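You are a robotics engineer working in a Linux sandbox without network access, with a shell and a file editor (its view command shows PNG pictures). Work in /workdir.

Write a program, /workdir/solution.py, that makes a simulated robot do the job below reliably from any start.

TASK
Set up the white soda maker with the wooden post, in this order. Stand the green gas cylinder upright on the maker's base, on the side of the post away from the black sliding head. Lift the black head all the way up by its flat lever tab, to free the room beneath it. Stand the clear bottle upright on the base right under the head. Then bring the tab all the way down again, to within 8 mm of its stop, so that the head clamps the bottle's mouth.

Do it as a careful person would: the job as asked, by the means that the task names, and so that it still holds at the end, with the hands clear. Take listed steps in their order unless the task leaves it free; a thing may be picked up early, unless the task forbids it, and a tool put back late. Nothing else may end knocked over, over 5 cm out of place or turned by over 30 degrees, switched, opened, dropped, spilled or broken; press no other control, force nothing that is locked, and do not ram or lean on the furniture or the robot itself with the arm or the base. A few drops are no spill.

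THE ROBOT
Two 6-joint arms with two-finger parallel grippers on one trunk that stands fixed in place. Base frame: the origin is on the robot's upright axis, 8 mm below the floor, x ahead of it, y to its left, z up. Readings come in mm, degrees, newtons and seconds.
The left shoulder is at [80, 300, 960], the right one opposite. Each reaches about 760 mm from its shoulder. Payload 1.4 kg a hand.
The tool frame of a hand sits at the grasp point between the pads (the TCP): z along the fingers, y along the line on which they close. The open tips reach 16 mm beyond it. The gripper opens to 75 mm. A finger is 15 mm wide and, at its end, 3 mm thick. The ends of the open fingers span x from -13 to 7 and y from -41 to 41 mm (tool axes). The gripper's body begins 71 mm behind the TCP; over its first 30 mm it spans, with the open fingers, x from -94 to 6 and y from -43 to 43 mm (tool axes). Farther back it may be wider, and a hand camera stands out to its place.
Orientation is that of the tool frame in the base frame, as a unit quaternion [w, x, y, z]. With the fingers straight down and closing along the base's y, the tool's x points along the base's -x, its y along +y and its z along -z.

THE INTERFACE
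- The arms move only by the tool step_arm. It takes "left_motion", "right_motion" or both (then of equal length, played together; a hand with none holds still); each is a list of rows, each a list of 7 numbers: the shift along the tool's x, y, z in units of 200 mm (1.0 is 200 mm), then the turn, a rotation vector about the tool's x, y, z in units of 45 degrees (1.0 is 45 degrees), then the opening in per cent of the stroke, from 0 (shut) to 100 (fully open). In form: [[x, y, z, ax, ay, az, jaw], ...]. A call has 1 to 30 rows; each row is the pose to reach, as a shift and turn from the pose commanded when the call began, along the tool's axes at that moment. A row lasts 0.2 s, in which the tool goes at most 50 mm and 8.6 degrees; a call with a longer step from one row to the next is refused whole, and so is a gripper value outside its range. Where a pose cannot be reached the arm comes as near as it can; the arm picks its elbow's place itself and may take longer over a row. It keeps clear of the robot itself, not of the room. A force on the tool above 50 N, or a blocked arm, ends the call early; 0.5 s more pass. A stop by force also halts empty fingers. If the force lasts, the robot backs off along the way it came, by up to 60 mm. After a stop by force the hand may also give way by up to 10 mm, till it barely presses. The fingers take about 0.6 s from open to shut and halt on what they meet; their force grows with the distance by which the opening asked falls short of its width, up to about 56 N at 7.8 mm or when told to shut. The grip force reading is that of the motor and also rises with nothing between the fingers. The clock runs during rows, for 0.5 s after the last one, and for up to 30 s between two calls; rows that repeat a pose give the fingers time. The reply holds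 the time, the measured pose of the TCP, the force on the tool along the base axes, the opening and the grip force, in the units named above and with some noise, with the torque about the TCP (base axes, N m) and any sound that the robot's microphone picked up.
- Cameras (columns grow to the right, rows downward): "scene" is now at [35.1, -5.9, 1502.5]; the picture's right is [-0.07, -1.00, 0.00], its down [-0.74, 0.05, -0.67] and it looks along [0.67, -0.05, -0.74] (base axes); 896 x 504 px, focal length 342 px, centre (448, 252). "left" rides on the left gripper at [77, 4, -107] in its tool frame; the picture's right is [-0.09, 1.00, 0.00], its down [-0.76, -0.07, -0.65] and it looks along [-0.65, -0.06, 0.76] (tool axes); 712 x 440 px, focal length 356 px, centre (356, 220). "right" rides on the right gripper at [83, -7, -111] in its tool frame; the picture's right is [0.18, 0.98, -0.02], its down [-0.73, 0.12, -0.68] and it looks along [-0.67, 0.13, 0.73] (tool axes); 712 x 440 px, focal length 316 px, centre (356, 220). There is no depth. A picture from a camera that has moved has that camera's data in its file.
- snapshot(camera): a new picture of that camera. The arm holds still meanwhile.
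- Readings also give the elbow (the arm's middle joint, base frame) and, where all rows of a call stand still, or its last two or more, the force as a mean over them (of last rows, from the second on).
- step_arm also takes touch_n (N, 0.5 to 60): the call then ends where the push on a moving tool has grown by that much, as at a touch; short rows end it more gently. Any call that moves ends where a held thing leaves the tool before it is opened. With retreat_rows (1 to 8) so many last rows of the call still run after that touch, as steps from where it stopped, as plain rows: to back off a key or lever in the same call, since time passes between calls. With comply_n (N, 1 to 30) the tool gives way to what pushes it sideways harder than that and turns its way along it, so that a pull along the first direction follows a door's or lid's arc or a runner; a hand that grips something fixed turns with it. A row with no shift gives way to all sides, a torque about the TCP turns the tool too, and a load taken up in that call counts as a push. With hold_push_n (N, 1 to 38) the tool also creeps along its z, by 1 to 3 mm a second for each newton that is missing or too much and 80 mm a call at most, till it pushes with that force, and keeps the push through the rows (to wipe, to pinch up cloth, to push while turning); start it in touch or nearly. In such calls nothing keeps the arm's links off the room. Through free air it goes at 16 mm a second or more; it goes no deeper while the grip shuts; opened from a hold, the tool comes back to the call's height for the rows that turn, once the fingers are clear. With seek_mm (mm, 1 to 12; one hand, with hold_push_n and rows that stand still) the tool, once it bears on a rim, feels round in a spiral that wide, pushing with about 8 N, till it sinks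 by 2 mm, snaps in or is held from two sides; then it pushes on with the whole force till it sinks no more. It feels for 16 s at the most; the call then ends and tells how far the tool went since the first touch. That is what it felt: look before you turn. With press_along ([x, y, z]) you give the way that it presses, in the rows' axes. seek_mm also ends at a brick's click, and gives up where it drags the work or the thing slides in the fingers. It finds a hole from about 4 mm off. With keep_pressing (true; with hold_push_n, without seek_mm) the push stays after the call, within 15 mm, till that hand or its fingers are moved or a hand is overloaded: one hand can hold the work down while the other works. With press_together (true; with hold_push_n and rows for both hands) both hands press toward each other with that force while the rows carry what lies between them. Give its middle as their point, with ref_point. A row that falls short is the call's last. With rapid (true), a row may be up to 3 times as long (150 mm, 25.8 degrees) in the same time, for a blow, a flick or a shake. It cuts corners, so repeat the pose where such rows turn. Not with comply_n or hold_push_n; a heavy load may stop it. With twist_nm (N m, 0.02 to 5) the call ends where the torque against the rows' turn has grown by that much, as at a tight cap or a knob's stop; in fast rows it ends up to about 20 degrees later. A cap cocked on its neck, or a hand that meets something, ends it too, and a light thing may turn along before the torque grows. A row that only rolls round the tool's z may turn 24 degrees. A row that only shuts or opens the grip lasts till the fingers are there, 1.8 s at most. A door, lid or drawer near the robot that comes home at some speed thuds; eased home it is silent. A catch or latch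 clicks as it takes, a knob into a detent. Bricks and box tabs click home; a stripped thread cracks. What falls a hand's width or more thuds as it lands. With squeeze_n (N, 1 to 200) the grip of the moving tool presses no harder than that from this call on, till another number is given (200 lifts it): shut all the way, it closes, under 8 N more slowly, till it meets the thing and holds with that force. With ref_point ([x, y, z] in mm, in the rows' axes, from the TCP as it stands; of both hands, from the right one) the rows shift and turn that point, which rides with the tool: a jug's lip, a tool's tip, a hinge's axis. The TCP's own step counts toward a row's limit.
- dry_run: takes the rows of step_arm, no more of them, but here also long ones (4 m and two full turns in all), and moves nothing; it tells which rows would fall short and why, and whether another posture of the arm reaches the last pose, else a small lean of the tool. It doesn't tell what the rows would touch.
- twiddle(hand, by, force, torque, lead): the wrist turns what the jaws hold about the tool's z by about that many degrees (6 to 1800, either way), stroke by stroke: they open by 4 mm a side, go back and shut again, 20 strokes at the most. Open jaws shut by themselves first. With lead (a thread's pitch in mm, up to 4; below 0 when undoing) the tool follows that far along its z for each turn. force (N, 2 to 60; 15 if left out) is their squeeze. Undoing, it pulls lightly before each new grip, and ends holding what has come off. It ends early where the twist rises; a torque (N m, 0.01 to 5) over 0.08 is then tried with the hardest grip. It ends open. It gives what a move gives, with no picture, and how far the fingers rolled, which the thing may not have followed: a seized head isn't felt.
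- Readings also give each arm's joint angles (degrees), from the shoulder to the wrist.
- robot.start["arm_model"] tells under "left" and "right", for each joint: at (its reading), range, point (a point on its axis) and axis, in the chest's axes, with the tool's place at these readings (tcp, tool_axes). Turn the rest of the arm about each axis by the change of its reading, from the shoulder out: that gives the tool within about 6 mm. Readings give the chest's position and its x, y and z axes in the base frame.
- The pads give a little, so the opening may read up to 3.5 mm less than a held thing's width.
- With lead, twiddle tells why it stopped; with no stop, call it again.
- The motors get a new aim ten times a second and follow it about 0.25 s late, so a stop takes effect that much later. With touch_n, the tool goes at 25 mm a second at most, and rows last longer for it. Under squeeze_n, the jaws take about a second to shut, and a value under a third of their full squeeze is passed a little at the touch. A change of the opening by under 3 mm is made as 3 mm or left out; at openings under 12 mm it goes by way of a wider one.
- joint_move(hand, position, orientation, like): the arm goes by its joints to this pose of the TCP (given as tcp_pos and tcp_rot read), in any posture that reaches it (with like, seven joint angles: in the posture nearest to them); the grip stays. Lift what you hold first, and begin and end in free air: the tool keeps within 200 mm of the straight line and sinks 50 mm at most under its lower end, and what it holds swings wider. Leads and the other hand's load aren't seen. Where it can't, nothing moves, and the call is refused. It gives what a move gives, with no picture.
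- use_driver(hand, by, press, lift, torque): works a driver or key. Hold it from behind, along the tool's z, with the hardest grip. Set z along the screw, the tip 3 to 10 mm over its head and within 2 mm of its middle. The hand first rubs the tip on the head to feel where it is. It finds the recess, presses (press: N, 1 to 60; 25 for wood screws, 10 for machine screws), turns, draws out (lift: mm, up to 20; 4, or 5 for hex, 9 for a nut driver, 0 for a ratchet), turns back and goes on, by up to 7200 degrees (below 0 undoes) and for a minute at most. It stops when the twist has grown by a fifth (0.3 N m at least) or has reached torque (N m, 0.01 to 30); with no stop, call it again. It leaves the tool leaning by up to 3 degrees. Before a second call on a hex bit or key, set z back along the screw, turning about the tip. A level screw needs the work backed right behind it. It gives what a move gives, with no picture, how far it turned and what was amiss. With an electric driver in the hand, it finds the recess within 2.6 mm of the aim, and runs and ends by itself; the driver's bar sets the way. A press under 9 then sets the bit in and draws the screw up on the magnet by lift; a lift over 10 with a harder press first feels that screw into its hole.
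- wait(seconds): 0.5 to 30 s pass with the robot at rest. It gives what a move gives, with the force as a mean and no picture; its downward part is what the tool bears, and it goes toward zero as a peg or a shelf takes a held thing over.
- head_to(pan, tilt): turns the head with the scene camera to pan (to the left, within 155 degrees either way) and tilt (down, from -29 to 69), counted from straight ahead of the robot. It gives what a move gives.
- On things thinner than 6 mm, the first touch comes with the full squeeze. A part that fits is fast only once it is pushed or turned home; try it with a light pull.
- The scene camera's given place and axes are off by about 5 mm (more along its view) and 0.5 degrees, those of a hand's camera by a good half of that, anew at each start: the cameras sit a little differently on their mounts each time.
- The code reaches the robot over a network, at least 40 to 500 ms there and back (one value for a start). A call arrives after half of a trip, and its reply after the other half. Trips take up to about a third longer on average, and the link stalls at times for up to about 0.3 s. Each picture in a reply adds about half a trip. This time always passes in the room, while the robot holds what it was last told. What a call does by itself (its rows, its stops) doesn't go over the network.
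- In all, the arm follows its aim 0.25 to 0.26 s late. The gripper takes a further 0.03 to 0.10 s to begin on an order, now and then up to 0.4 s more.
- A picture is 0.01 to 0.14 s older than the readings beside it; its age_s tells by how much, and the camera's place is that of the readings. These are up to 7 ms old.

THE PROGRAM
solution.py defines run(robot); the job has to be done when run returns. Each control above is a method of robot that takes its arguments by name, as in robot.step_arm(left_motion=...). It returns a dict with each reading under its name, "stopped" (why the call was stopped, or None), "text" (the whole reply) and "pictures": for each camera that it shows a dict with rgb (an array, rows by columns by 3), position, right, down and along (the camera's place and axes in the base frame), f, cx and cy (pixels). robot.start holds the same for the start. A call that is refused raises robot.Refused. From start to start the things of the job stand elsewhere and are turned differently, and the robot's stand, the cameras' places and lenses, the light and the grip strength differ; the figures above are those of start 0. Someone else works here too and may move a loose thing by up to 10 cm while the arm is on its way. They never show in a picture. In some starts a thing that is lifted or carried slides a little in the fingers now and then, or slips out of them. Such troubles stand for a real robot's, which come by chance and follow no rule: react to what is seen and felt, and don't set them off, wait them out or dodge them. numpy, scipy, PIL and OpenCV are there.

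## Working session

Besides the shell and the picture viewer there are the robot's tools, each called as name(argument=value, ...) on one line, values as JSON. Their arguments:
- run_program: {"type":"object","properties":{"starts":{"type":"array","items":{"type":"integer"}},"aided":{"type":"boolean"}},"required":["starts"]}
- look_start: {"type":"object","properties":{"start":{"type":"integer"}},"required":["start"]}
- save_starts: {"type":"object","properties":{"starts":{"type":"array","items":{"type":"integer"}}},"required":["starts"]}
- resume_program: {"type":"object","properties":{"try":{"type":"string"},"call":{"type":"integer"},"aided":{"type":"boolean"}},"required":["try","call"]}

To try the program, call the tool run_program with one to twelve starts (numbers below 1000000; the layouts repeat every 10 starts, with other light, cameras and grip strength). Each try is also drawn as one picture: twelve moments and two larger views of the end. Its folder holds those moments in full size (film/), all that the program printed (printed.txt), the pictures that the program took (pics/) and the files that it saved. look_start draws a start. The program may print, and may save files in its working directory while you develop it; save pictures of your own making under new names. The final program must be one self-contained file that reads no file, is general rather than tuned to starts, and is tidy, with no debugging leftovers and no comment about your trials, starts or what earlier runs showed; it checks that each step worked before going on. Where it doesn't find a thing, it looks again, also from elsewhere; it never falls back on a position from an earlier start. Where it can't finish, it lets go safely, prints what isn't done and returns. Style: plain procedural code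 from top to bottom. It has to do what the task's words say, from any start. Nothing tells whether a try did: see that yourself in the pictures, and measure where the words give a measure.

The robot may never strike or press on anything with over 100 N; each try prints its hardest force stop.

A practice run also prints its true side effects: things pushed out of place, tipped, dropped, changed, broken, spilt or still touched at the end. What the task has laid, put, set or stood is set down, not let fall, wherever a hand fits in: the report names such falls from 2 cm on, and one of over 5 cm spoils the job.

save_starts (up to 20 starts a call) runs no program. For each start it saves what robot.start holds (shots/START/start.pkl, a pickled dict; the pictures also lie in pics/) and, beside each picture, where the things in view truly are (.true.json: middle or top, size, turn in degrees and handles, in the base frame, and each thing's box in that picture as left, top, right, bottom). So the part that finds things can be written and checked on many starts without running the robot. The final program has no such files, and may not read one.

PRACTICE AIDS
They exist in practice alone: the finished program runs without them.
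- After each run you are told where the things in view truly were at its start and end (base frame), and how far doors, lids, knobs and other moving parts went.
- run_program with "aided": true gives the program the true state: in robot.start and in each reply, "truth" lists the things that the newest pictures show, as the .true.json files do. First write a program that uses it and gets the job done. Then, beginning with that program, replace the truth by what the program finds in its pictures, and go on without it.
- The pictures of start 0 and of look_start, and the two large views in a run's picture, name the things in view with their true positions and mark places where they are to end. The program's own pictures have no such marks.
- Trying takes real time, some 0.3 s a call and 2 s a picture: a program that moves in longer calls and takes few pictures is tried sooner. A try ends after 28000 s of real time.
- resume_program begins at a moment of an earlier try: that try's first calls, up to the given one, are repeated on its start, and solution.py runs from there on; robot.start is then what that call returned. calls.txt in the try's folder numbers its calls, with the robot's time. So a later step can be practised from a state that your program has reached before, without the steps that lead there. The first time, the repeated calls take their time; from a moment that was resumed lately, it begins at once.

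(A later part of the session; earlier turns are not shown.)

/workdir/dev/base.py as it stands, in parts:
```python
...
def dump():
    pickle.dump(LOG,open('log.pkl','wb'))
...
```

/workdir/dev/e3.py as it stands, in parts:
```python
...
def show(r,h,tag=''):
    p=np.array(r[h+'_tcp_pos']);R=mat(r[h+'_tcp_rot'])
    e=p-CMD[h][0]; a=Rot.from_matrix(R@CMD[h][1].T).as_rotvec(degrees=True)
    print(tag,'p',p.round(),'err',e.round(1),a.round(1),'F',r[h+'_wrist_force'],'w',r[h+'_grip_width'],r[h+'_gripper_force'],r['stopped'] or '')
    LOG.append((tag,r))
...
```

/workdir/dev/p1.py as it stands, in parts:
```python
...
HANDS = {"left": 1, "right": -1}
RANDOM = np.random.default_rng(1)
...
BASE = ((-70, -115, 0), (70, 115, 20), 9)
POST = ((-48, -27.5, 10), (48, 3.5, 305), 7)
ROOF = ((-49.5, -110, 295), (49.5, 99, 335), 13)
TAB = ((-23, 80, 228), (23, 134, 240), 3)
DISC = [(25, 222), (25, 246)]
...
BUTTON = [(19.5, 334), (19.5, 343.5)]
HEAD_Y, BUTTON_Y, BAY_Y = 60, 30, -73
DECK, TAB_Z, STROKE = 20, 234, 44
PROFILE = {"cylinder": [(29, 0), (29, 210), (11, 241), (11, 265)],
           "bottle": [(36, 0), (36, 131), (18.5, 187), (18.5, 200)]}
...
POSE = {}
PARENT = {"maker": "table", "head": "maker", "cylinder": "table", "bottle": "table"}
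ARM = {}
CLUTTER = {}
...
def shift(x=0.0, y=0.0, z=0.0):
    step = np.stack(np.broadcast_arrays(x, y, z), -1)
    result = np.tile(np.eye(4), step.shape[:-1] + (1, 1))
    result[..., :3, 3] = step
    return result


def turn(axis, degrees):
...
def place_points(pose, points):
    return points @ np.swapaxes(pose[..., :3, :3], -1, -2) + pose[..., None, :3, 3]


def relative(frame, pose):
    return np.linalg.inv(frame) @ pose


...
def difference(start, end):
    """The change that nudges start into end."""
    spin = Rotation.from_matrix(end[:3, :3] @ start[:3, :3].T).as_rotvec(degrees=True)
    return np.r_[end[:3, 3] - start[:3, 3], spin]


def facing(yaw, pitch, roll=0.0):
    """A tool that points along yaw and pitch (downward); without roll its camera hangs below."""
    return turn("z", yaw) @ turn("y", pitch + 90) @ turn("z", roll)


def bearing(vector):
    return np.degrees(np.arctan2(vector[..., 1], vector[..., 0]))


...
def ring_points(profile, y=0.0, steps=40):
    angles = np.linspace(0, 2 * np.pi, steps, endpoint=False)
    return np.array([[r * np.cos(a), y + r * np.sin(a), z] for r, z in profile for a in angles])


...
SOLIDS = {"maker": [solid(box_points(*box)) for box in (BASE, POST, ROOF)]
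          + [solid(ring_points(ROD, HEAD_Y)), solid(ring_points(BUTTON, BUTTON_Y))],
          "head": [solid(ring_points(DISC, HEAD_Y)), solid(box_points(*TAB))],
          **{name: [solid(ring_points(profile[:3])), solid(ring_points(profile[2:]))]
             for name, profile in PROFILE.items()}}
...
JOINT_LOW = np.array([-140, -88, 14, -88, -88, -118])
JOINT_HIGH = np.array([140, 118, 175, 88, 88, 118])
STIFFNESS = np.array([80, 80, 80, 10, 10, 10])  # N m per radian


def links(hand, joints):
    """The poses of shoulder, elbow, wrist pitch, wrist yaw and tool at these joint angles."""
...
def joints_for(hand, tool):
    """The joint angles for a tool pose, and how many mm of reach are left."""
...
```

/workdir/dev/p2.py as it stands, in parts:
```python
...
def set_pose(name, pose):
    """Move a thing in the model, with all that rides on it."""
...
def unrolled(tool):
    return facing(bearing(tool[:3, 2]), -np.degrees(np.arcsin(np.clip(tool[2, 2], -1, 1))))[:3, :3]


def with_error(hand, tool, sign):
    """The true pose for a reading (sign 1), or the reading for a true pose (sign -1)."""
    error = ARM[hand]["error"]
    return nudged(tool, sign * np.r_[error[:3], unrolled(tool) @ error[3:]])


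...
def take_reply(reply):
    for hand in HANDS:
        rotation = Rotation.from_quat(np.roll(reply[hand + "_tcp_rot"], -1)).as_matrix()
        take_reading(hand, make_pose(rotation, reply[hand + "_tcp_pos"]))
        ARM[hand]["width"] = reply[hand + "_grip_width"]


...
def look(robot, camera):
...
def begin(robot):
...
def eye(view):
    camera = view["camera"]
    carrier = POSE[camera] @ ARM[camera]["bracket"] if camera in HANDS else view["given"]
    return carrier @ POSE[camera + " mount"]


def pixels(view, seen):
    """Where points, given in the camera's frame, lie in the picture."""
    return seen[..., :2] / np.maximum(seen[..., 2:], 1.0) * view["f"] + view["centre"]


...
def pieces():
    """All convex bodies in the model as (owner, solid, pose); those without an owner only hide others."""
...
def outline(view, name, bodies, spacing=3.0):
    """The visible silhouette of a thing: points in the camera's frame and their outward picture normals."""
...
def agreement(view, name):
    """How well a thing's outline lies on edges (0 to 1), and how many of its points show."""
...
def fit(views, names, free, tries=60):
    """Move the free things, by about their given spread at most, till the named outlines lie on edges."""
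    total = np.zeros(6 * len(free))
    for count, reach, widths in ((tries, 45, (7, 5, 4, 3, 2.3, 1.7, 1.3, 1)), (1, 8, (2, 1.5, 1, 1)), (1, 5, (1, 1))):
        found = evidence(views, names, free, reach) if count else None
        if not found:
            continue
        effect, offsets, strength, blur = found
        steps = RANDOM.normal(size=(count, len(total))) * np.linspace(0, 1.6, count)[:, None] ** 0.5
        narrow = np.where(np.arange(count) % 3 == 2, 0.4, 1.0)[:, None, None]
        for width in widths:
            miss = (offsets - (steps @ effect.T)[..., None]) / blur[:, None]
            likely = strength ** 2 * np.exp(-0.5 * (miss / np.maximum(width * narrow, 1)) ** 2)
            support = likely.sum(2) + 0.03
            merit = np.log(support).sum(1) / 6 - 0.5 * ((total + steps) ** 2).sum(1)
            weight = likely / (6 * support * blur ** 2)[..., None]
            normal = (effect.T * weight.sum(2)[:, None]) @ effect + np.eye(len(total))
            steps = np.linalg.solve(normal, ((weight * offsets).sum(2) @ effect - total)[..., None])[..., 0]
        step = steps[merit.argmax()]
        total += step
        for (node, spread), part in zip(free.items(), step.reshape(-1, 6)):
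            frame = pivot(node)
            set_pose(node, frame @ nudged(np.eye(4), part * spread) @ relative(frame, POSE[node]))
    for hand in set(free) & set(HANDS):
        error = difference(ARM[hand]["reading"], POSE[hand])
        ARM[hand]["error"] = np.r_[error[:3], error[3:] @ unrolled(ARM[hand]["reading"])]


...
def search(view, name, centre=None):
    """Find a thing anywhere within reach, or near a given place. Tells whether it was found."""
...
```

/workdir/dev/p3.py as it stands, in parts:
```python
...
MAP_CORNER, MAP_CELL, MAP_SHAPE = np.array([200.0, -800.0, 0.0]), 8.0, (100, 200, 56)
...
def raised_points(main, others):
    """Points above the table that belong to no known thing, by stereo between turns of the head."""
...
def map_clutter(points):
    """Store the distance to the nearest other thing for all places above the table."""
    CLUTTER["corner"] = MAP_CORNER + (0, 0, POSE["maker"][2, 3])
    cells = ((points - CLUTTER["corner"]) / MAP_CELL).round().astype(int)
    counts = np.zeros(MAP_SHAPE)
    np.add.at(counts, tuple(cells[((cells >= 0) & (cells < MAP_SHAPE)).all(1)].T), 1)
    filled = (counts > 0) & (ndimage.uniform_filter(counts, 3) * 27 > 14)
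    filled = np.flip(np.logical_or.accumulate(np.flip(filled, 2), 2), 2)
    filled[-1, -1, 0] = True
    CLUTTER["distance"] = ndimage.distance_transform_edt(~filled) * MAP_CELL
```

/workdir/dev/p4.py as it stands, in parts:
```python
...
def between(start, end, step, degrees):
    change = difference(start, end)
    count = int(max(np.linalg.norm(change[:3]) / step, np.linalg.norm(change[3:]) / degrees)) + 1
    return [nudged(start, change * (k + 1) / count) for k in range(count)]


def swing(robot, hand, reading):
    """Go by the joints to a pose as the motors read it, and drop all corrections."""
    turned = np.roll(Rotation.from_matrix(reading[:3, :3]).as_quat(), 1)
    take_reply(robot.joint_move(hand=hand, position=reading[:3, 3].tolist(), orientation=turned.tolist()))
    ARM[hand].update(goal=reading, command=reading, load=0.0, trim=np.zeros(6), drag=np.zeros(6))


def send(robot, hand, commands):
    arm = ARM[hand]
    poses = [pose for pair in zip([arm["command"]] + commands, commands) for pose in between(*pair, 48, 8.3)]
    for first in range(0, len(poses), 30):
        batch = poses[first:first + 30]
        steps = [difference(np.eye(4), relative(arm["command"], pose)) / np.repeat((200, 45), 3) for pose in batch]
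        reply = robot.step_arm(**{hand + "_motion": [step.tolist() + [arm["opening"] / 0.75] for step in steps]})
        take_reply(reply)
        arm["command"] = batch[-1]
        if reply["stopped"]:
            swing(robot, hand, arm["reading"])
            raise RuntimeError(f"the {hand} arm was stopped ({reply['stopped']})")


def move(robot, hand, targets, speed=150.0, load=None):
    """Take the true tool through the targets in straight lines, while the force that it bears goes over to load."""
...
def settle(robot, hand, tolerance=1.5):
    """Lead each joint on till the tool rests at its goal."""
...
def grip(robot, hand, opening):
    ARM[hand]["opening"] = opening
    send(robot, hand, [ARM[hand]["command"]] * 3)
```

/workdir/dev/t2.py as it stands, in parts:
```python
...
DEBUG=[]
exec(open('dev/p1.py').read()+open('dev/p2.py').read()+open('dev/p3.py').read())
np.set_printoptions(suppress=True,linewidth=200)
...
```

```bash
cd /workdir && cat > dev/viz.py <<'E'
def overlay(view, names=None, scale=1):
    im=np.clip(view['image'],0,255).astype(np.uint8).copy()
    im=cv2.resize(im,None,fx=scale,fy=scale,interpolation=cv2.INTER_CUBIC)
    B=pieces()
    for n,c in (('maker',(255,0,0)),('head',(255,255,0)),('cylinder',(255,0,255)),('bottle',(0,0,255)),('left',(0,255,0)),('right',(0,255,0))):
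        if n in POSE and (names is None or n in names):
            s,_=outline(view,n,B,4.0/scale)
            for p in (pixels(view,s)+.5)*scale-.5: cv2.circle(im,tuple(p.round().astype(int).tolist()),1 if scale==1 and view['camera']!='scene' else 0,c,-1)
    return im[::-1,::-1] if view['camera']!='scene' else im
def sheet(ims,cols,path,w=600):
    ims=[cv2.resize(np.ascontiguousarray(i),(w,int(w*.6)),interpolation=cv2.INTER_AREA) for i in ims]
    while len(ims)%cols: ims.append(ims[0]*0)
    cv2.imwrite(path,np.vstack([np.hstack(ims[i:i+cols]) for i in range(0,len(ims),cols)])[...,::-1])
E
cat > dev/t3.py <<'E'
import pickle,glob,json,time,sys,types
exec(open('dev/p1.py').read()+open('dev/p2.py').read()+open('dev/viz.py').read())
np.set_printoptions(suppress=True,linewidth=200,precision=1)
ims=[]
for n in range(10+int(sys.argv[1]),20,2):
    L=pickle.load(open(f'runs/004_start{n}/log.pkl','rb')); s=L[0][1]
    robot=types.SimpleNamespace(start=s); POSE.clear(); begin(robot); V=[]
    for tag,r in L[1:]:
        if tag!='snap': take_reply(r); continue
        cam=list(r['pictures'])[0]; robot.snapshot=lambda camera:r; V.append(look(robot,cam))
        if len(V)==7:
            for name in('maker','cylinder','bottle'):
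                search(V[-1],name); POSE['head']=POSE['maker']
            fit(V,['maker','head','cylinder','bottle'],{'scene mount':(5,5,7,.5,.5,.5),'table':(15,15,10,0,0,0),'maker':(3,3,0,0,0,2),'cylinder':(5,3,0,0,0,0),'bottle':(5,3,0,0,0,0)},1)
            print(n,'pan',s['head pan, tilt'],bearing(POSE['maker'][:3,3]).round())
        if cam in HANDS:
            t0=time.time(); v=V[-1]
            fit([v],[cam],{cam+' mount':(3,3,4,.3,.3,.3)})
            fit([v],list(SOLIDS),{cam:(4,4,5,3,3,3)},150)
            print(n,cam,'mount',difference(np.eye(4),POSE[cam+' mount']),'err',ARM[cam]['error'],['%s %.2f/%d'%(k[0],*agreement(v,k)) for k in [cam]+list(SOLIDS)],'%.1fs'%(time.time()-t0))
            ims.append(overlay(v))
sheet(ims,3,f'/tmp/h{sys.argv[1]}.png',520)
E
export OMP_NUM_THREADS=1 OPENBLAS_NUM_THREADS=1; (python3 dev/t3.py 0 > /tmp/o0 2>&1 & python3 dev/t3.py 1 > /tmp/o1 2>&1; wait); cat /tmp/o0 /tmp/o1
```

```text
10 pan [-18.2, 42.1] -2.0
10 left mount [-1.4  1.1  3.1  0.  -0.   0. ] err [ 2.7  2.9 -3.3  0.6  0.4 -1.9] ['l 0.90/162', 'm 0.69/224', 'h 0.39/39', 'c 0.76/92', 'b 0.74/113'] 0.2s
10 right mount [ 0.7  1.7 -5.7  0.  -0.  -0.1] err [-1.2 -3.9 -5.2 -1.6  0.4  6. ] ['r 0.88/165', 'm 0.77/262', 'h 0.46/43', 'c 0.78/153', 'b 0.38/99'] 0.2s
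12 pan [-1.8, 43.6] 3.0
12 left mount [2.5 0.1 0.7 0.  0.  0. ] err [-4.8  5.9 -3.2 -0.6  0.   1.8] ['l 0.83/201', 'm 0.63/289', 'h 0.70/52', 'c 0.74/99', 'b 0.70/129'] 0.2s
12 right mount [-0.7  1.9 -1.   0.  -0.  -0.1] err [-2.7 -0.5 -2.7 -1.5 -1.   6.4] ['r 0.91/164', 'm 0.77/315', 'h 0.72/37', 'c 0.88/170', 'b 0.63/83'] 0.2s
14 pan [-18.5, 37.7] -17.0
14 left mount [-2.2  0.9  0.   0.1 -0.   0.1] err [-5.9  5.3  6.5 -1.1 -1.6  1. ] ['l 0.89/200', 'm 0.69/229', 'h 0.80/46', 'c 0.67/99', 'b 0.53/81'] 0.2s
14 right mount [-1.5  1.7  1.3 -0.  -0.  -0. ] err [-4.7  1.9 -4.  -0.2 -0.8  2.9] ['r 0.89/196', 'm 0.74/343', 'h 0.80/52', 'c 0.79/136', 'b 0.49/121'] 0.2s
16 pan [-11.6, 37.8] -16.0
16 left mount [2.5 0.8 1.6 0.  0.1 0. ] err [-2.1  8.8  2.4  0.3 -1.8  1.7] ['l 0.81/168', 'm 0.68/215', 'h 0.56/39', 'c 0.38/74', 'b 0.68/126'] 0.2s
16 right mount [ 0.5  2.6 -5.6 -0.1  0.1  0.2] err [-0.5  2.5 -1.1 -0.3  0.   1.3] ['r 0.89/184', 'm 0.79/327', 'h 0.51/47', 'c 0.86/158', 'b 0.52/115'] 0.2s
18 pan [-7.1, 37.8] 8.0
18 left mount [-1.6 -1.   3.   0.2 -0.   0.1] err [ 1.2 11.9 -4.3  1.6 -1.6 -0.3] ['l 0.89/195', 'm 0.58/302', 'h 0.61/57', 'c 0.51/111', 'b 0.63/115'] 0.2s
18 right mount [ 0.6 -2.3  5.1  0.1  0.1  0. ] err [ 0.1 -2.  -8.3 -0.3  0.9  0.2] ['r 0.86/175', 'm 0.66/245', 'h 0.86/24', 'c 0.84/125', 'b 0.59/91'] 0.2s
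11 pan [8.4, 48.3] -1.0
11 left mount [-2.4  0.3  1.6  0.1 -0.1 -0. ] err [ 0.1  4.5 -1.6  1.4 -2.8  1.7] ['l 0.85/205', 'm 0.60/214', 'h 0.65/47', 'c 0.68/137', 'b 0.72/97'] 0.2s
11 right mount [ 0.1  1.4  1.4  0.1  0.  -0. ] err [-1.5 -3.1 -3.9 -2.3 -1.9  0.4] ['r 0.91/181', 'm 0.68/227', 'h 0.59/40', 'c 0.87/151', 'b 0.51/100'] 0.2s
13 pan [3.7, 35.4] 5.0
13 left mount [-0.5  0.4  3.1  0.1 -0.   0.1] err [ -2.9   5.4 -11.5  -0.4   1.5  -0.5] ['l 0.92/211', 'm 0.72/331', 'h 0.57/56', 'c 0.58/90', 'b 0.67/117'] 0.2s
13 right mount [ 1.   0.7 -4.4  0.1  0.  -0. ] err [-2.2  2.1 -0.6 -2.5 -1.5 -0.6] ['r 0.88/198', 'm 0.73/279', 'h 0.54/32', 'c 0.67/127', 'b 0.58/93'] 0.2s
15 pan [-4.0, 33.4] -13.0
15 left mount [2.8 1.2 5.3 0.  0.1 0.1] err [-0.4  4.4 -5.6  1.1  0.6  1.2] ['l 0.86/174', 'm 0.68/245', 'h 0.72/39', 'c 0.57/83', 'b 0.71/121'] 0.2s
15 right mount [ 1.1  0.2  2.5  0.2 -0.  -0.2] err [-10.2  -1.8   7.6   2.1   0.3   0.7] ['r 0.87/197', 'm 0.71/347', 'h 0.60/40', 'c 0.77/146', 'b 0.59/99'] 0.2s
17 pan [-5.5, 45.3] -10.0
17 left mount [ 0.   1.4  1.3  0.  -0.   0.1] err [-4.1  6.5  4.2 -1.7 -1.7 -0.5] ['l 0.88/176', 'm 0.59/230', 'h 0.79/39', 'c 0.62/86', 'b 0.77/105'] 0.2s
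17 right mount [-1.5  0.6  5.3  0.1 -0.1 -0.1] err [-3.1 -0.3 -2.3 -1.1 -0.6 -0.4] ['r 0.93/200', 'm 0.68/329', 'h 0.69/49', 'c 0.87/156', 'b 0.54/133'] 0.2s
19 pan [-2.0, 33.9] 7.0
19 left mount [1.3 1.4 0.3 0.  0.  0. ] err [-6.8  3.5 -5.1 -0.7  0.2 -2.9] ['l 0.86/153', 'm 0.79/287', 'h 0.53/47', 'c 0.75/103', 'b 0.60/100'] 0.2s
19 right mount [ 1.1  0.   1.1  0.1  0.  -0. ] err [-1.4 -1.4 -8.4 -0.4  1.   6.1] ['r 0.90/178', 'm 0.70/261', 'h 0.63/27', 'c 0.89/170', 'b 0.45/79'] 0.2s
```

View /tmp/h0.png

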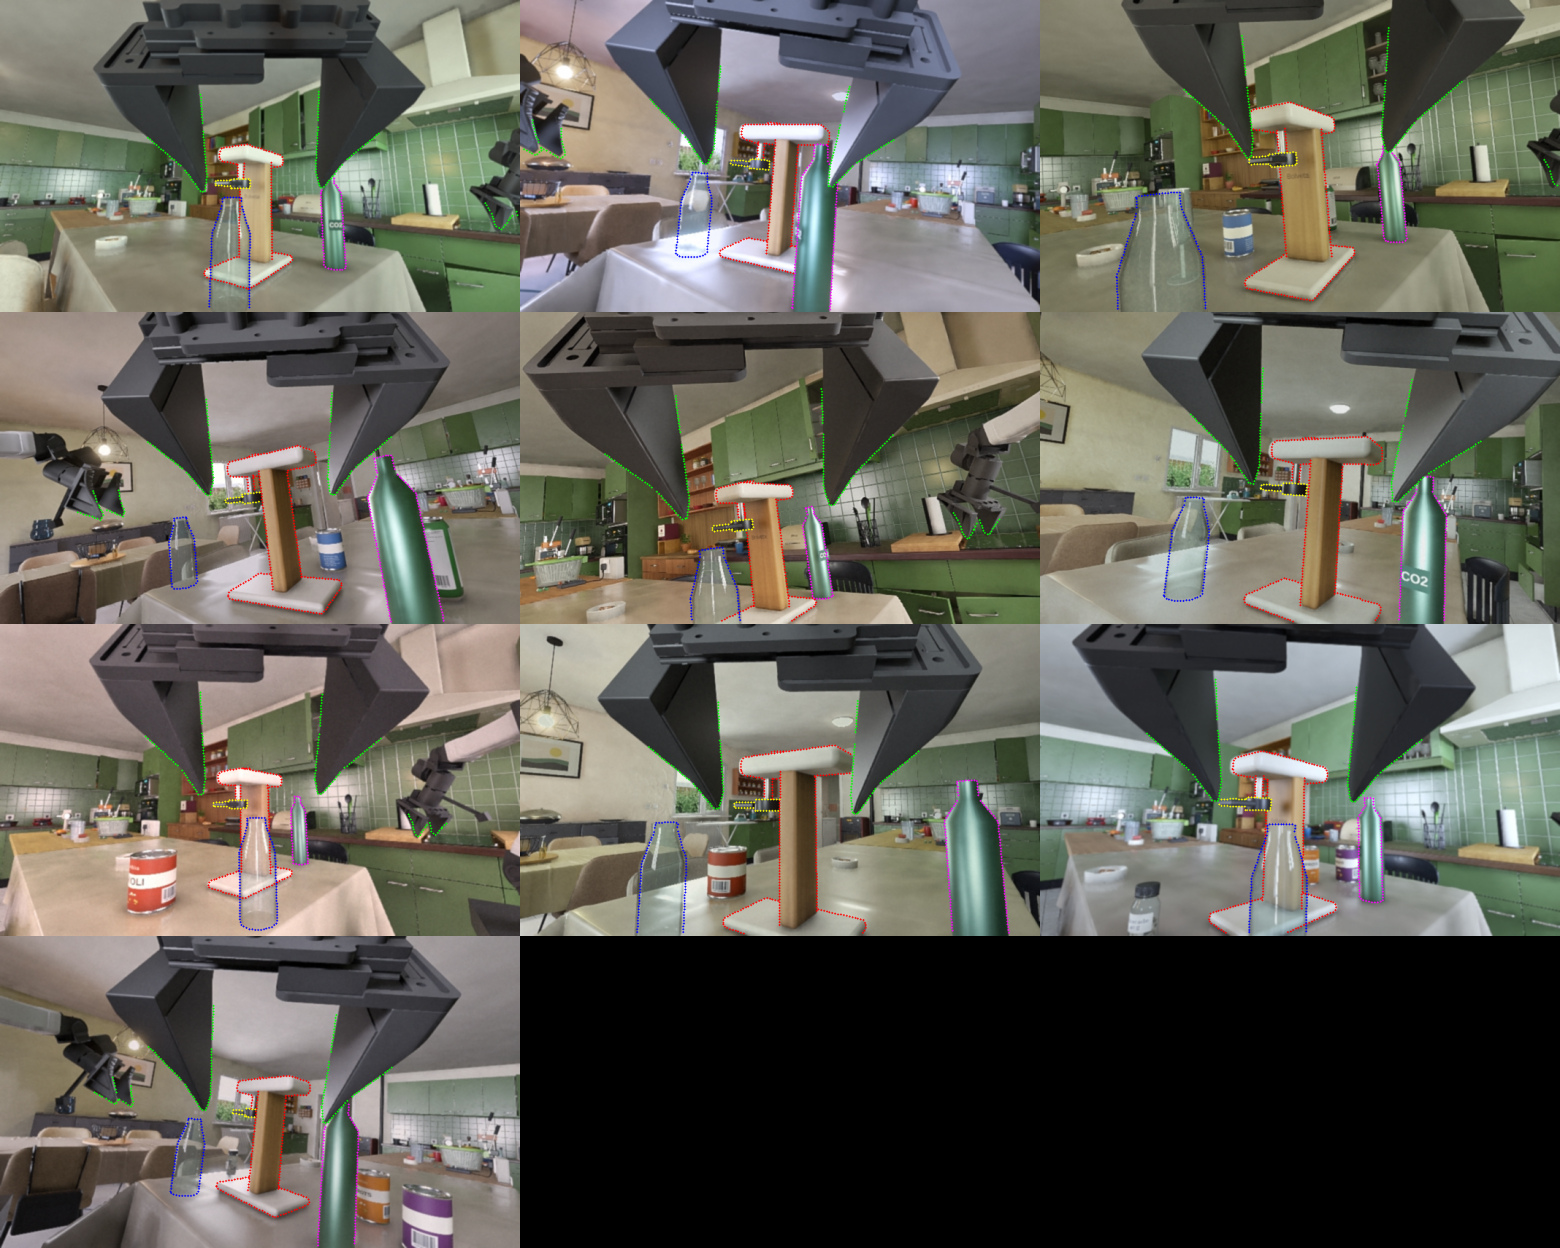

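```bash
cd /workdir && python3 - <<'E'
s=open('dev/p1.py').read()
s=s.replace('''HEAD_Y, BUTTON_Y, BAY_Y = 60, 30, -73
DECK, TAB_Z, STROKE = 20, 234, 44
''','''HEAD_Y, BUTTON_Y = 60, 30
DECK, TAB_Z, STROKE = 20, 234, 44
SLOT_Y = {"cylinder": -72, "bottle": HEAD_Y}
''')
s=s.replace('''  # N m per radian
''','''  # N m per radian
GIVE = np.array([0, 0, -0.65, 0, 0.08, 0])  # mm and degrees per newton that the readings don't show
''')
open('dev/p1.py','w').write(s)
s=open('dev/p2.py').read()
s=s.replace('''    error = ARM[hand]["error"]
    return''','''    error = ARM[hand]["error"] + ARM[hand]["load"] * GIVE
    return''')
s=s.replace('''        error = difference(ARM[hand]["reading"], POSE[hand])
        ARM[hand]["error"] = np.r_[error[:3], error[3:] @ unrolled(ARM[hand]["reading"])]''','''        arm = ARM[hand]
        error = difference(arm["reading"], POSE[hand])
        arm["error"] = np.r_[error[:3], error[3:] @ unrolled(arm["reading"])] - arm["load"] * GIVE''')
open('dev/p2.py','w').write(s)
s=open('dev/p3.py').read()
s=s.replace('''    CLUTTER["corner"] = MAP_CORNER + (0, 0, POSE["maker"][2, 3])
''','''    CLUTTER.clear()
    from_hands = np.min([np.linalg.norm(points - POSE[hand][:3, 3], axis=1) for hand in HANDS], 0)
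    points = points[(clearance(points) > 15) & (from_hands > 200) & (points[:, 0] > 400)]
    CLUTTER["corner"] = MAP_CORNER + (0, 0, POSE["maker"][2, 3])
''')
open('dev/p3.py','w').write(s)
E
cat > dev/p5.py <<'E'
# ---------------------------------------------------------------- choosing grasps and ways

STAND_OFF, CARRY_HEIGHT, TAB_GAP = 110, 12, 26
RELEASE = {"cylinder": 75.0, "bottle": 60.0}


def outside(gaps):
    return np.linalg.norm(np.maximum(gaps, 0), axis=-1) + np.minimum(gaps.max(-1), 0)


def box_distance(points, box):
    return outside(np.maximum(box[0] - points, points - box[1]))


def round_distance(points, profile):
    radii, heights = np.transpose(profile)
    x, y, z = np.moveaxis(points, -1, 0)
    return outside(np.stack([np.hypot(x, y) - np.interp(z, heights, radii), z - heights[-1], heights[0] - z], -1))


def clearance(points, ignore=()):
    """How far each point is from all that stands on the table, and from the table."""
    flat = points.reshape(-1, 3)
    local = {name: place_points(np.linalg.inv(POSE[name]), flat) for name in SOLIDS if name not in ignore}
    gaps = [box_distance(local["maker"], box) for box in (BASE, POST, ROOF)]
    gaps += [round_distance(local["maker"] - (0, BUTTON_Y, 0), BUTTON) - 10]
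    gaps += [round_distance(local[name], profile) for name, profile in PROFILE.items() if name in local]
    if "head" in local:
        gaps += [box_distance(local["head"], TAB), round_distance(local["head"] - (0, HEAD_Y, 0), DISC)]
    if "table" not in ignore:
        gaps.append(local["maker"][:, 2])
    if CLUTTER:
        cells = (flat - CLUTTER["corner"]).T / MAP_CELL
        gaps.append(ndimage.map_coordinates(CLUTTER["distance"], cells, order=1, mode="nearest") / 2)
    return np.min(gaps, 0).reshape(points.shape[:-1])


def hand_balls(hand, opening):
    """The hand as balls (x, y, z, radius) in the tool's frame."""
    z = np.arange(-71, 17, 7.25)
    top = np.interp(z, (-50, -40, -20, 16), (-94, -62, -39, -7))
    thick = np.interp(z, (-71, -50, -20, 16), (26, 22, 9, 3))
    balls = [(x, side * (opening / 2 + thick[i]), z[i], 0)
             for i in range(len(z)) for x in (top[i], top[i] / 2, 7) for side in (-1, 1)]
    balls += [(x, y, -76, 17) for x in (-80, -44, -8) for y in (-34, 0, 34)]
    balls += [(-44, 0, -110, 33), (-44, 0, -140, 33), (-44, 0, -170, 36), (-110, 0, -167, 40)]
    camera = (ARM[hand]["bracket"] @ shift(z=-10))[:3, 3]
    return np.vstack([balls, np.linspace((0, 0, -100, 12), (*camera, 22), 4)])


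def thing_balls(hand, name):
    radii, heights = np.transpose(PROFILE[name])
    rings = [(np.interp(z, heights, radii), z) for z in np.linspace(0, heights[-1], 6)]
    return np.pad(place_points(relative(POSE[hand], POSE[name]), ring_points(rings, steps=12)), ((0, 0), (0, 1)))


def danger(room):
    """Near 0 with plenty of room, 1 at a touch, and rising steeply beyond."""
    return np.exp(-np.maximum(room, -10) / 3) + np.maximum(-10 - room, 0) * 5 + 0.02 * np.exp(-np.maximum(room, 0) / 20)


def touch_risk(tools, balls, ignore=()):
    return danger((clearance(place_points(tools, balls[:, :3]), ignore) - balls[:, 3]).min(-1)).sum(0)


def arm_risk(hand, tools):
    """The risk that the arm can't take these poses, or that its forearm touches something."""
    error = ARM[hand]["error"]
    joints, reach = joints_for(hand, shift(*-error[:3]) @ tools)
    degrees = np.minimum(joints - JOINT_LOW, JOINT_HIGH - joints).min(-1)
    forearm = np.linspace((-50, 0, 60, 50), (-60, 0, 245, 45), 4)
    return (danger(reach - 4) + danger(2 * degrees - 10)).sum(0) + touch_risk(links(hand, joints)[1], forearm)


def best_choice(risk, *bounds):
    """The least risk, and the numbers within the bounds that give it."""
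    low, high = np.transpose(bounds)
    choices = RANDOM.uniform(low, high, (300, len(bounds)))
    risks = risk(*choices.T)
    for _ in range(8):
        order = np.argsort(risks)[:10]
        spread = 0.6 * choices[order].std(0) + 0.02 * (high - low)
        fresh = np.clip(RANDOM.normal(np.repeat(choices[order], 6, 0), spread), low, high)
        choices, risks = np.vstack([choices[order], fresh]), np.r_[risks[order], risk(*fresh.T)]
    return risks.min(), choices[risks.argmin()]


def backed(tool, distance):
    """The tool drawn back on a level line."""
    yaw = np.radians(bearing(tool[..., :3, 2]))
    return shift(-distance * np.cos(yaw), -distance * np.sin(yaw)) @ tool


def approach_line(tool):
    return np.array([backed(tool, distance) for distance in (0, 15, 35, 60, 85, STAND_OFF)])


def held_by(hand):
    return [name for name in PROFILE if PARENT[name] == hand]


def way_to(hand, target):
    """Poses that lead to the target, bowed out as far as it takes to pass all things."""
    line = np.array(between(with_error(hand, ARM[hand]["goal"], 1), target, 20, 6))
    bow = np.sin(np.linspace(0, np.pi, len(line) + 1)[1:, None]).clip(0) ** 0.8
    held, balls = held_by(hand), hand_balls(hand, max(ARM[hand]["width"], ARM[hand]["opening"]))

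    def bowed(x, y, z):
        return shift(bow * x, bow * y, bow * z) @ line[:, None]

    def risk(x, y, z):
        tools = bowed(x, y, z)
        total = touch_risk(tools, balls + (0, 0, 0, 8), held) + arm_risk(hand, tools) + (x * x + y * y + z * z) / 3e5
        for name in held:
            total += touch_risk(tools, thing_balls(hand, name) + (0, 0, 0, 4), (name, "table")) + z / 100
        return total

    least, choice = best_choice(risk, (-200, 100), (-200, 200), (0, 30 if held else 200))
    if least > 25:
        raise RuntimeError(f"the {hand} hand has no clear way")
    return list(bowed(*choice)[:, 0])


def in_maker(name):
    return relative(POSE["maker"], POSE[name])[:3, 3]


def way_in(name, side):
    """Where a thing's foot goes in the maker's frame: beside the base, over its rim, and into its slot."""
    x, y = -np.cos(np.radians(side)), np.sin(np.radians(side)) * np.sign(SLOT_Y[name])

    def clear_of(box, room):
        far = np.minimum((box[1][0] + room) / -x, (room - box[0][1] - abs(SLOT_Y[name])) / (abs(y) + 1e-6))
        return shift(far * x, SLOT_Y[name] + far * y)

    return np.array([clear_of(BASE, PROFILE[name][0][0] + 20), clear_of(ROOF, 20), shift(0 * x, SLOT_Y[name])])


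def plan_stand(hand, name):
    """The risk, the grasp in the thing's frame, its turn in the maker's frame, and the side it comes in from."""
    ahead = bearing(POSE["maker"][:3, 0]) - bearing(POSE[name][:3, 0])
    heights, pitches, depth = ((140, 195), (-10, 20), 0) if name == "cylinder" else ((191, 191), (-22, 10), -3)

    def grasp(height, pitch, pick):
        return shift(z=height) @ facing(ahead + pick, pitch) @ shift(z=depth)

    def risk(height, pitch, pick, place, side):
        picking = approach_line(POSE[name] @ grasp(height, pitch, pick))
        placing = POSE["maker"] @ way_in(name, side) @ shift(z=DECK + 6) @ grasp(height, pitch, place - ahead)
        placing = np.concatenate([placing[:2], approach_line(placing[2])])
        return (touch_risk(picking, hand_balls(hand, 75), [name]) + arm_risk(hand, picking)
                + touch_risk(placing, hand_balls(hand, RELEASE[name]), [name]) + arm_risk(hand, placing)
                + ((height - 180) / 200) ** 2 + (pitch / 100) ** 2 + ((pick - place) / 400) ** 2 + (side / 300) ** 2)

    least, (height, pitch, pick, place, side) = best_choice(risk, heights, pitches, (-100, 100), (-80, 80), (0, 80))
    return least, grasp(height, pitch, pick), turn("z", place - pick - ahead), side


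def plan_tab(hand):
    """The risk, and the pose in the head's frame in which one finger lies under the tab and one over it."""
    balls = hand_balls(hand, TAB_GAP)

    def fork(x, y, yaw, roll):
        return shift(x, y, TAB_Z) @ facing(yaw, 0, np.where(roll > 0, 90, -90))

    def risk(x, y, yaw, roll):
        line = POSE["maker"] @ approach_line(fork(x, y, yaw, roll))
        tools = np.concatenate([shift(z=-8) @ line, shift(z=STROKE + 8) @ line])
        return (touch_risk(tools, balls, ["head"]) + touch_risk(shift(z=in_maker("head")[2]) @ line, balls)
                + arm_risk(hand, tools) + ((x + 6) / 30) ** 2 + ((y - 118) / 30) ** 2)

    least, choice = best_choice(risk, (-20, 0), (108, 128), (-90, 50), (-1, 1))
    return least, fork(*choice)


E
cat > dev/p6.py <<'E'
# ---------------------------------------------------------------- looking

def park(robot, hand):
    side = HANDS[hand]
    swing(robot, hand, shift(230, side * 520, 1020) @ facing(side * 35, 55))
    ARM[hand]["parked"] = True


def survey(robot):
    """With both arms out of the way, find the three things and map what else stands on the table."""
    views = []
    for pan in (-59, -41, -23, 49, 31, 13, -5):
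        robot.head_to(pan=pan, tilt=38)
        views.append((abs(pan + 5), pan, look(robot, "scene")))
    views = [entry[-1] for entry in sorted(views)]
    for name in ("maker", "cylinder", "bottle"):
        if not any(search(view, name) for view in views):
            raise RuntimeError(f"the {name} is not to be seen")
        POSE.setdefault("head", POSE["maker"])
    fit(views, list(SOLIDS), {"scene mount": (5, 5, 7, 0.5, 0.5, 0.5), "table": (15, 15, 10, 0, 0, 0),
                              "maker": (3, 3, 0, 0, 0, 2), **dict.fromkeys(PROFILE, (5, 3, 0, 0, 0, 0))}, 1)
    find_head(views[:3])
    map_clutter(raised_points(views[0], views[1:]))


def match(views, name):
    """How well a thing's outline lies on edges in all these views."""
    scores, counts = np.transpose([agreement(view, name) for view in views])
    return scores @ counts / (counts.sum() + 5)


def find_head(views):
    """Measure how far the head is lifted."""
    scores = {}
    for lift in range(0, STROKE + 1, 2):
        POSE["head"] = POSE["maker"] @ shift(z=lift)
        scores[lift] = match(views, "head")
    POSE["head"] = POSE["maker"] @ shift(z=max(scores, key=scores.get))
    fit(views, ["head"], {"head": (0, 0, 2, 0, 0, 0)}, 0)


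def observe(robot, hand, *needed):
    """Bring the model in line with new pictures, in which the needed things have to show."""
    views = [look(robot, "scene"), look(robot, hand)]
    free = {hand: (3, 3, 3, 1, 1, 1), "maker": (1.5, 1.5, 0, 0, 0, 0.7), "head": (0, 0, 1, 0, 0, 0)}
    for name in PROFILE:
        free[name] = (6, 1, 3, 0, 2.5, 1) if PARENT[name] == hand else (3, 3, 0, 0, 0, 0)
    fit(views, [hand, *SOLIDS], free)
    for name in needed:
        if match(views, name) < 0.42:
            raise RuntimeError(f"the {name} is not where it was")
    return views


def lookout(hand):
    place = np.array([330, HANDS[hand] * 300 + 0.3 * POSE["maker"][1, 3], POSE["maker"][2, 3] + 240])
    return shift(*place) @ facing(bearing(POSE["maker"][:3, 3] - place), 30)


def put_away(robot, hand):
    if not ARM[hand]["parked"]:
        move(robot, hand, way_to(hand, lookout(hand)))
        park(robot, hand)


def bring_out(robot, hand):
    """Make this the working hand, and learn from its camera how far it lies from its readings."""
    for other in set(HANDS) - {hand}:
        put_away(robot, other)
    if ARM[hand]["parked"]:
        swing(robot, hand, lookout(hand))
        ARM[hand]["parked"] = False
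        view = look(robot, hand)
        fit([view], [hand], {hand + " mount": (3, 3, 4, 0.3, 0.3, 0.3)})
        fit([view], list(SOLIDS), {hand: (4, 4, 5, 3, 3, 3)}, 200)


def better_hand(plan, *details):
    return min(HANDS, key=lambda hand: plan(hand, *details)[0] + 0.03 * ARM[hand]["parked"])


# ---------------------------------------------------------------- the steps of the job

def reach(robot, hand, name, offset):
    """Bring the fingers round a thing, looking again on the way."""
    move(robot, hand, way_to(hand, backed(POSE[name] @ offset, STAND_OFF)))
    for distance in (60, 0, 0):
        observe(robot, hand, name)
        move(robot, hand, [backed(POSE[name] @ offset, distance)], 60)
        settle(robot, hand)


def heave(robot, hand, distance, limit):
    """Raise or lower the tool by this much, with a force that grows up to the limit. Tells whether it got there."""
    arm, way = ARM[hand], np.sign(distance)
    start, level, gone, gain = with_error(hand, arm["goal"], 1), POSE[hand][2, 3], 0.0, 0.0
    while gone < abs(distance) and abs(arm["load"]) < limit:
        load = arm["load"] + way * (0.8 if gain < 3 else 0)
        move(robot, hand, [shift(z=way * min(gone + 8, abs(distance) + 4)) @ start], 50, load)
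        gain = way * (POSE[hand][2, 3] - level) - gone
        gone += gain
    return gone >= abs(distance)


def unload(robot, hand):
    """Stop leading the arm, so that it stays where it is once it lets go."""
    goal = with_error(hand, ARM[hand]["goal"], 1)
    ARM[hand]["trim"] = ARM[hand]["trim"] * (1, 0, 0, 0, 1, 1)
    move(robot, hand, [shift(z=POSE[hand][2, 3] - goal[2, 3]) @ goal], 50, 0.0)


def holding_at(hand, name, pose):
    """The tool pose that brings the held thing to this pose in the maker's frame."""
    return POSE["maker"] @ pose @ relative(POSE[name], POSE[hand])


def pick_up(robot, hand, name, grasp):
    ARM[hand]["opening"] = 75.0
    reach(robot, hand, name, grasp)
    grip(robot, hand, 0.0)
    radii, heights = np.transpose(PROFILE[name])
    if abs(ARM[hand]["width"] - 2 * np.interp(grasp[2, 3], heights, radii)) > 9:
        raise RuntimeError(f"the fingers did not get the {name}")
    PARENT[name] = hand
    set_pose(name, POSE[hand] @ shift(y=-relative(POSE[hand], POSE[name] @ grasp)[1, 3]) @ relative(POSE[hand], POSE[name]))
    if not heave(robot, hand, CARRY_HEIGHT - 4, 20):
        raise RuntimeError(f"the {name} does not come up")


def set_down(robot, hand, name, pose):
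    move(robot, hand, [holding_at(hand, name, pose)], 25, ARM[hand]["load"] - 2)
    PARENT[name] = "maker" if pose[2, 3] > DECK / 2 else "table"
    unload(robot, hand)
    grip(robot, hand, RELEASE[name])
    set_pose(name, shift(*POSE[name][:2, 3], POSE["maker"][2, 3] + pose[2, 3]))


def draw_back(robot, hand):
    move(robot, hand, [backed(POSE[hand], STAND_OFF)], 70)


def stand(robot, name):
    """Stand the cylinder or the bottle on the base, in its slot."""
    hand = better_hand(plan_stand, name)
    bring_out(robot, hand)
    observe(robot, hand, "maker", name)
    risk, grasp, turned, side = plan_stand(hand, name)
    if risk > 10:
        raise RuntimeError(f"no hand has room to bring the {name} to the base")
    pick_up(robot, hand, name, grasp)
    beside, over_rim, slot = way_in(name, side) @ turned
    observe(robot, hand, name)
    move(robot, hand, way_to(hand, holding_at(hand, name, shift(z=CARRY_HEIGHT) @ beside)), 90)
    move(robot, hand, [holding_at(hand, name, shift(z=DECK + 12) @ beside)], 50)
    for height, first, second in ((12, beside, over_rim), (5, over_rim, slot), (4, slot, slot)):
        observe(robot, hand, "maker", name)
        move(robot, hand, [holding_at(hand, name, shift(z=DECK + height) @ first)], 50)
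        settle(robot, hand)
        move(robot, hand, [holding_at(hand, name, shift(z=DECK + height) @ second)], 50)
    set_down(robot, hand, name, shift(z=DECK) @ slot)
    draw_back(robot, hand)
    observe(robot, hand, "maker", name)


def slide_head(robot, way):
    """Take the tab between the fingers and bring it up (way 1) or down (way -1) against its stop."""
    hand = better_hand(plan_tab)
    bring_out(robot, hand)
    observe(robot, hand, "maker")
    risk, fork = plan_tab(hand)
    if risk > 10:
        raise RuntimeError("no hand has room to take the tab")
    ARM[hand]["opening"] = TAB_GAP
    reach(robot, hand, "head", fork)
    play = (TAB_GAP - TAB[1][2] + TAB[0][2]) / 2
    distance = STROKE * (way > 0) - in_maker("head")[2] + way * play
    heave(robot, hand, distance - way * 6, 26)
    heave(robot, hand, way * 14, abs(ARM[hand]["load"]) + 1.5)
    unload(robot, hand)
    move(robot, hand, [shift(z=-way * play) @ POSE[hand]], 50)
    draw_back(robot, hand)
    POSE["head"] = POSE["maker"] @ shift(z=STROKE * (way > 0))
    find_head(observe(robot, hand, "maker"))


def in_slot(name):
    return np.linalg.norm(in_maker(name) - (0, SLOT_Y[name], DECK)) < 8


def steps_left():
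    """What is still to do, in order, as (words, function, its argument)."""
    steps = []
    if not in_slot("cylinder"):
        steps.append(("stand the gas cylinder on the base", stand, "cylinder"))
    if not in_slot("bottle"):
        if in_maker("head")[2] < STROKE - 3:
            steps.append(("lift the head", slide_head, 1))
        steps.append(("stand the bottle under the head", stand, "bottle"))
    if not in_slot("bottle") or in_maker("head")[2] > 4:
        steps.append(("bring the head down on the bottle", slide_head, -1))
    return steps


def run(robot):
    begin(robot)
    for hand in HANDS:
        move(robot, hand, [shift(-127, 0, 35) @ POSE[hand]])
        park(robot, hand)
    survey(robot)
    for _ in range(5):
        steps = steps_left()
        if not steps:
            break
        words, action, argument = steps[0]
        action(robot, argument)
E
cat > dev/t4.py <<'E'
import pickle,glob,json,time,sys,types
exec(''.join(open(f'dev/p{i}.py').read() for i in range(1,7)))
np.set_printoptions(suppress=True,linewidth=200,precision=1)
_bc=best_choice
def best_choice(*a):
    t=time.time(); r=_bc(*a); print('%.2f'%r[0],r[1].round(),'%.1fs'%(time.time()-t),end=' | '); return r
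for n in range(10+int(sys.argv[1]),20,2):
    L=pickle.load(open(f'runs/004_start{n}/log.pkl','rb')); s=L[0][1]
    robot=types.SimpleNamespace(start=s); POSE.clear(); begin(robot); V=[]
    try:
        a,b,c=pickle.load(open(f'/tmp/st{n}.pkl','rb')); POSE.update(a); ARM.update(b); CLUTTER.update(c)
    except FileNotFoundError:
      for tag,r in L[1:]:
        if tag!='snap': take_reply(r); continue
        cam=list(r['pictures'])[0]; robot.snapshot=lambda camera:r; V.append(look(robot,cam))
        if len(V)==7:
            for name in('maker','cylinder','bottle'):
                search(V[-1],name); POSE['head']=POSE['maker']
            fit(V,['maker','head','cylinder','bottle'],{'scene mount':(5,5,7,.5,.5,.5),'table':(15,15,10,0,0,0),'maker':(3,3,0,0,0,2),'cylinder':(5,3,0,0,0,0),'bottle':(5,3,0,0,0,0)},1)
            map_clutter(raised_points(V[-1],V[:-1])); break
      pickle.dump((POSE,ARM,CLUTTER),open(f'/tmp/st{n}.pkl','wb'))
    print('\n',n,'cyl',end=' '); [plan_stand(h,'cylinder') for h in HANDS]
    POSE['cylinder']=POSE['maker']@shift(0,-72,20)
    print('\n    up ',end=' '); [plan_tab(h) for h in HANDS]
    POSE['head']=POSE['maker']@shift(0,0,44)
    print('\n    bot',end=' '); [plan_stand(h,'bottle') for h in HANDS]
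    POSE['bottle']=POSE['maker']@shift(0,60,20)
    print('\n    dwn',end=' '); [plan_tab(h) for h in HANDS]
E
export OMP_NUM_THREADS=1 OPENBLAS_NUM_THREADS=1; (python3 dev/t4.py 0 > /tmp/o0 2>&1 & python3 dev/t4.py 1 > /tmp/o1 2>&1; wait); cat /tmp/o0 /tmp/o1
```

```text
 10 cyl 365.03 [140. -10. -67. -49.  20.] 0.7s | 1.26 [195.  -5.  18.  14.  17.] 0.7s | 
    up  0.69 [ -7. 128. -67.  -1.] 0.8s | 1.48 [-20. 128.  27.  -1.] 0.8s | 
    bot 0.08 [191.  -9. -18. -12.  12.] 0.7s | 0.09 [191.  -9.  -3.  -8.  10.] 0.7s | 
    dwn 0.26 [ -7. 122. -10.  -1.] 0.8s | 1.01 [-20. 128.  21.  -1.] 0.8s | 
 12 cyl 7.71 [140.  -5. -64.   7.  18.] 0.7s | 0.22 [169.   0.  15.  52.   7.] 0.7s | 
    up  0.25 [ -8. 122.  -6.  -1.] 0.8s | 0.36 [-12. 123.   5.  -1.] 0.8s | 
    bot 0.08 [191.  -7.  14.  -8.  11.] 0.7s | 62.93 [191. -19.  37. -11.  51.] 0.7s | 
    dwn 0.26 [ -7. 122. -10.  -1.] 0.8s | 0.38 [-12. 123.   5.  -1.] 0.8s | 
 14 cyl 4118.81 [140. -10. -47. -42.   0.] 0.7s | 0.17 [173.  -1.  22.  55.   2.] 0.7s | 
    up  0.79 [-19. 128. -34.   0.] 0.9s | 0.41 [ -8. 124.   8.  -0.] 0.8s | 
    bot 55.14 [191. -19. -26. -32.  69.] 0.7s | 0.07 [191.  -7.   4.  -7.  12.] 0.7s | 
    dwn 0.52 [-18. 126. -14.  -1.] 0.8s | 0.29 [ -8. 122.  -1.  -0.] 0.8s | 
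 16 cyl 5332.93 [140. -10. -50. -42.   0.] 0.7s | 0.21 [193.  -2.  16.  53.  15.] 0.7s | 
    up  1.01 [-10. 126. -31.  -1.] 0.9s | 9.47 [-20. 125.  -7.   0.] 0.8s | 
    bot 0.44 [191. -15. -32. -18.  13.] 0.7s | 0.07 [191.  -6.  11.  -6.  11.] 0.7s | 
    dwn 0.29 [ -8. 122.  -8.  -1.] 0.8s | 0.28 [ -8. 122.  -2.  -1.] 0.8s | 
 18 cyl 1.03 [171.   0. -41.  14.  17.] 0.7s | 0.15 [171.  -3.  34.  57.  33.] 0.7s | 
    up  0.39 [ -6. 127. -59.  -1.] 0.8s | 393.53 [-20. 108.  15.   0.] 0.8s | 
    bot 0.09 [191.  -7.   8.  -8.  16.] 0.7s | 10.87 [191. -17.  57.  12.  21.] 0.7s | 
    dwn 0.26 [ -7. 122.  -9.  -1.] 0.8s | 415.97 [-20. 108.  13.   0.] 0.8s | 
 11 cyl 477.81 [140. -10. -64. -49.   0.] 0.7s | 7.18 [163. -10.   0.  25.  51.] 0.7s | 
    up  1.09 [-20. 128. -21.   0.] 0.8s | 2.29 [-20. 126.  28.  -1.] 0.8s | 
    bot 0.10 [191. -10. -25. -12.   6.] 0.7s | 0.12 [191. -11.  -7.  -8.  11.] 0.7s | 
    dwn 0.26 [ -7. 122. -11.  -1.] 0.8s | 1.58 [-20. 128.  22.  -1.] 0.8s | 
 13 cyl 1036.16 [156. -10. -59.  11.  12.] 0.7s | 1.19 [195.  -2.  34.  14.   2.] 0.7s | 
    up  0.27 [ -8. 122.  -0.  -1.] 0.8s | 550.86 [-20. 108.  15.   0.] 0.8s | 
    bot 0.08 [191.  -6. -24.  -7.  12.] 0.7s | 262.08 [191. -21.  52.  18.  27.] 0.7s | 
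    dwn 0.26 [ -7. 122.  -7.  -1.] 0.8s | 578.14 [-20. 108.  14.   1.] 0.8s | 
 15 cyl 3131.45 [144. -10. -41. -39.   0.] 0.7s | 0.11 [176.  -2.  29.  61.   5.] 0.7s | 
    up  0.27 [ -8. 122.  -4.  -0.] 0.9s | 0.40 [-13. 125.   8.  -1.] 0.8s | 
    bot 0.11 [191. -12.   1. -15.   9.] 0.7s | 0.09 [191.  -9.  29.  -9.   8.] 0.7s | 
    dwn 0.28 [ -8. 122.  -7.  -0.] 0.8s | 0.42 [-13. 125.   8.  -0.] 0.8s | 
 17 cyl 1991.75 [143. -10. -60. -41.   1.] 0.7s | 0.36 [176.  -1.  33.  48.  27.] 0.7s | 
    up  0.34 [ -6. 126. -78.   0.] 0.9s | 11.24 [-20. 125.  -5.   1.] 0.8s | 
    bot 0.22 [191.  -8. -26. -16.   8.] 0.7s | 0.10 [191.  -7.  -0.  -9.  13.] 0.7s | 
    dwn 0.27 [ -6. 122. -13.  -0.] 0.8s | 0.29 [ -8. 122.  -3.  -1.] 0.8s | 
 19 cyl 2.04 [150. -10. -49.  12.  21.] 0.7s | 0.40 [164.  -8.  19.  48.  11.] 0.7s | 
    up  0.40 [-13. 123.   6.  -1.] 0.9s | 1485.17 [-20. 108.  20.   1.] 0.8s | 
    bot 0.07 [191.  -8.  -3.  -8.   6.] 0.7s | 1502.33 [191. -18.  44.  21.   3.] 0.7s | 
    dwn 0.26 [ -7. 122.  -8.  -0.] 0.8s | 1538.29 [-20. 108.  19.   1.] 0.8s | 
```

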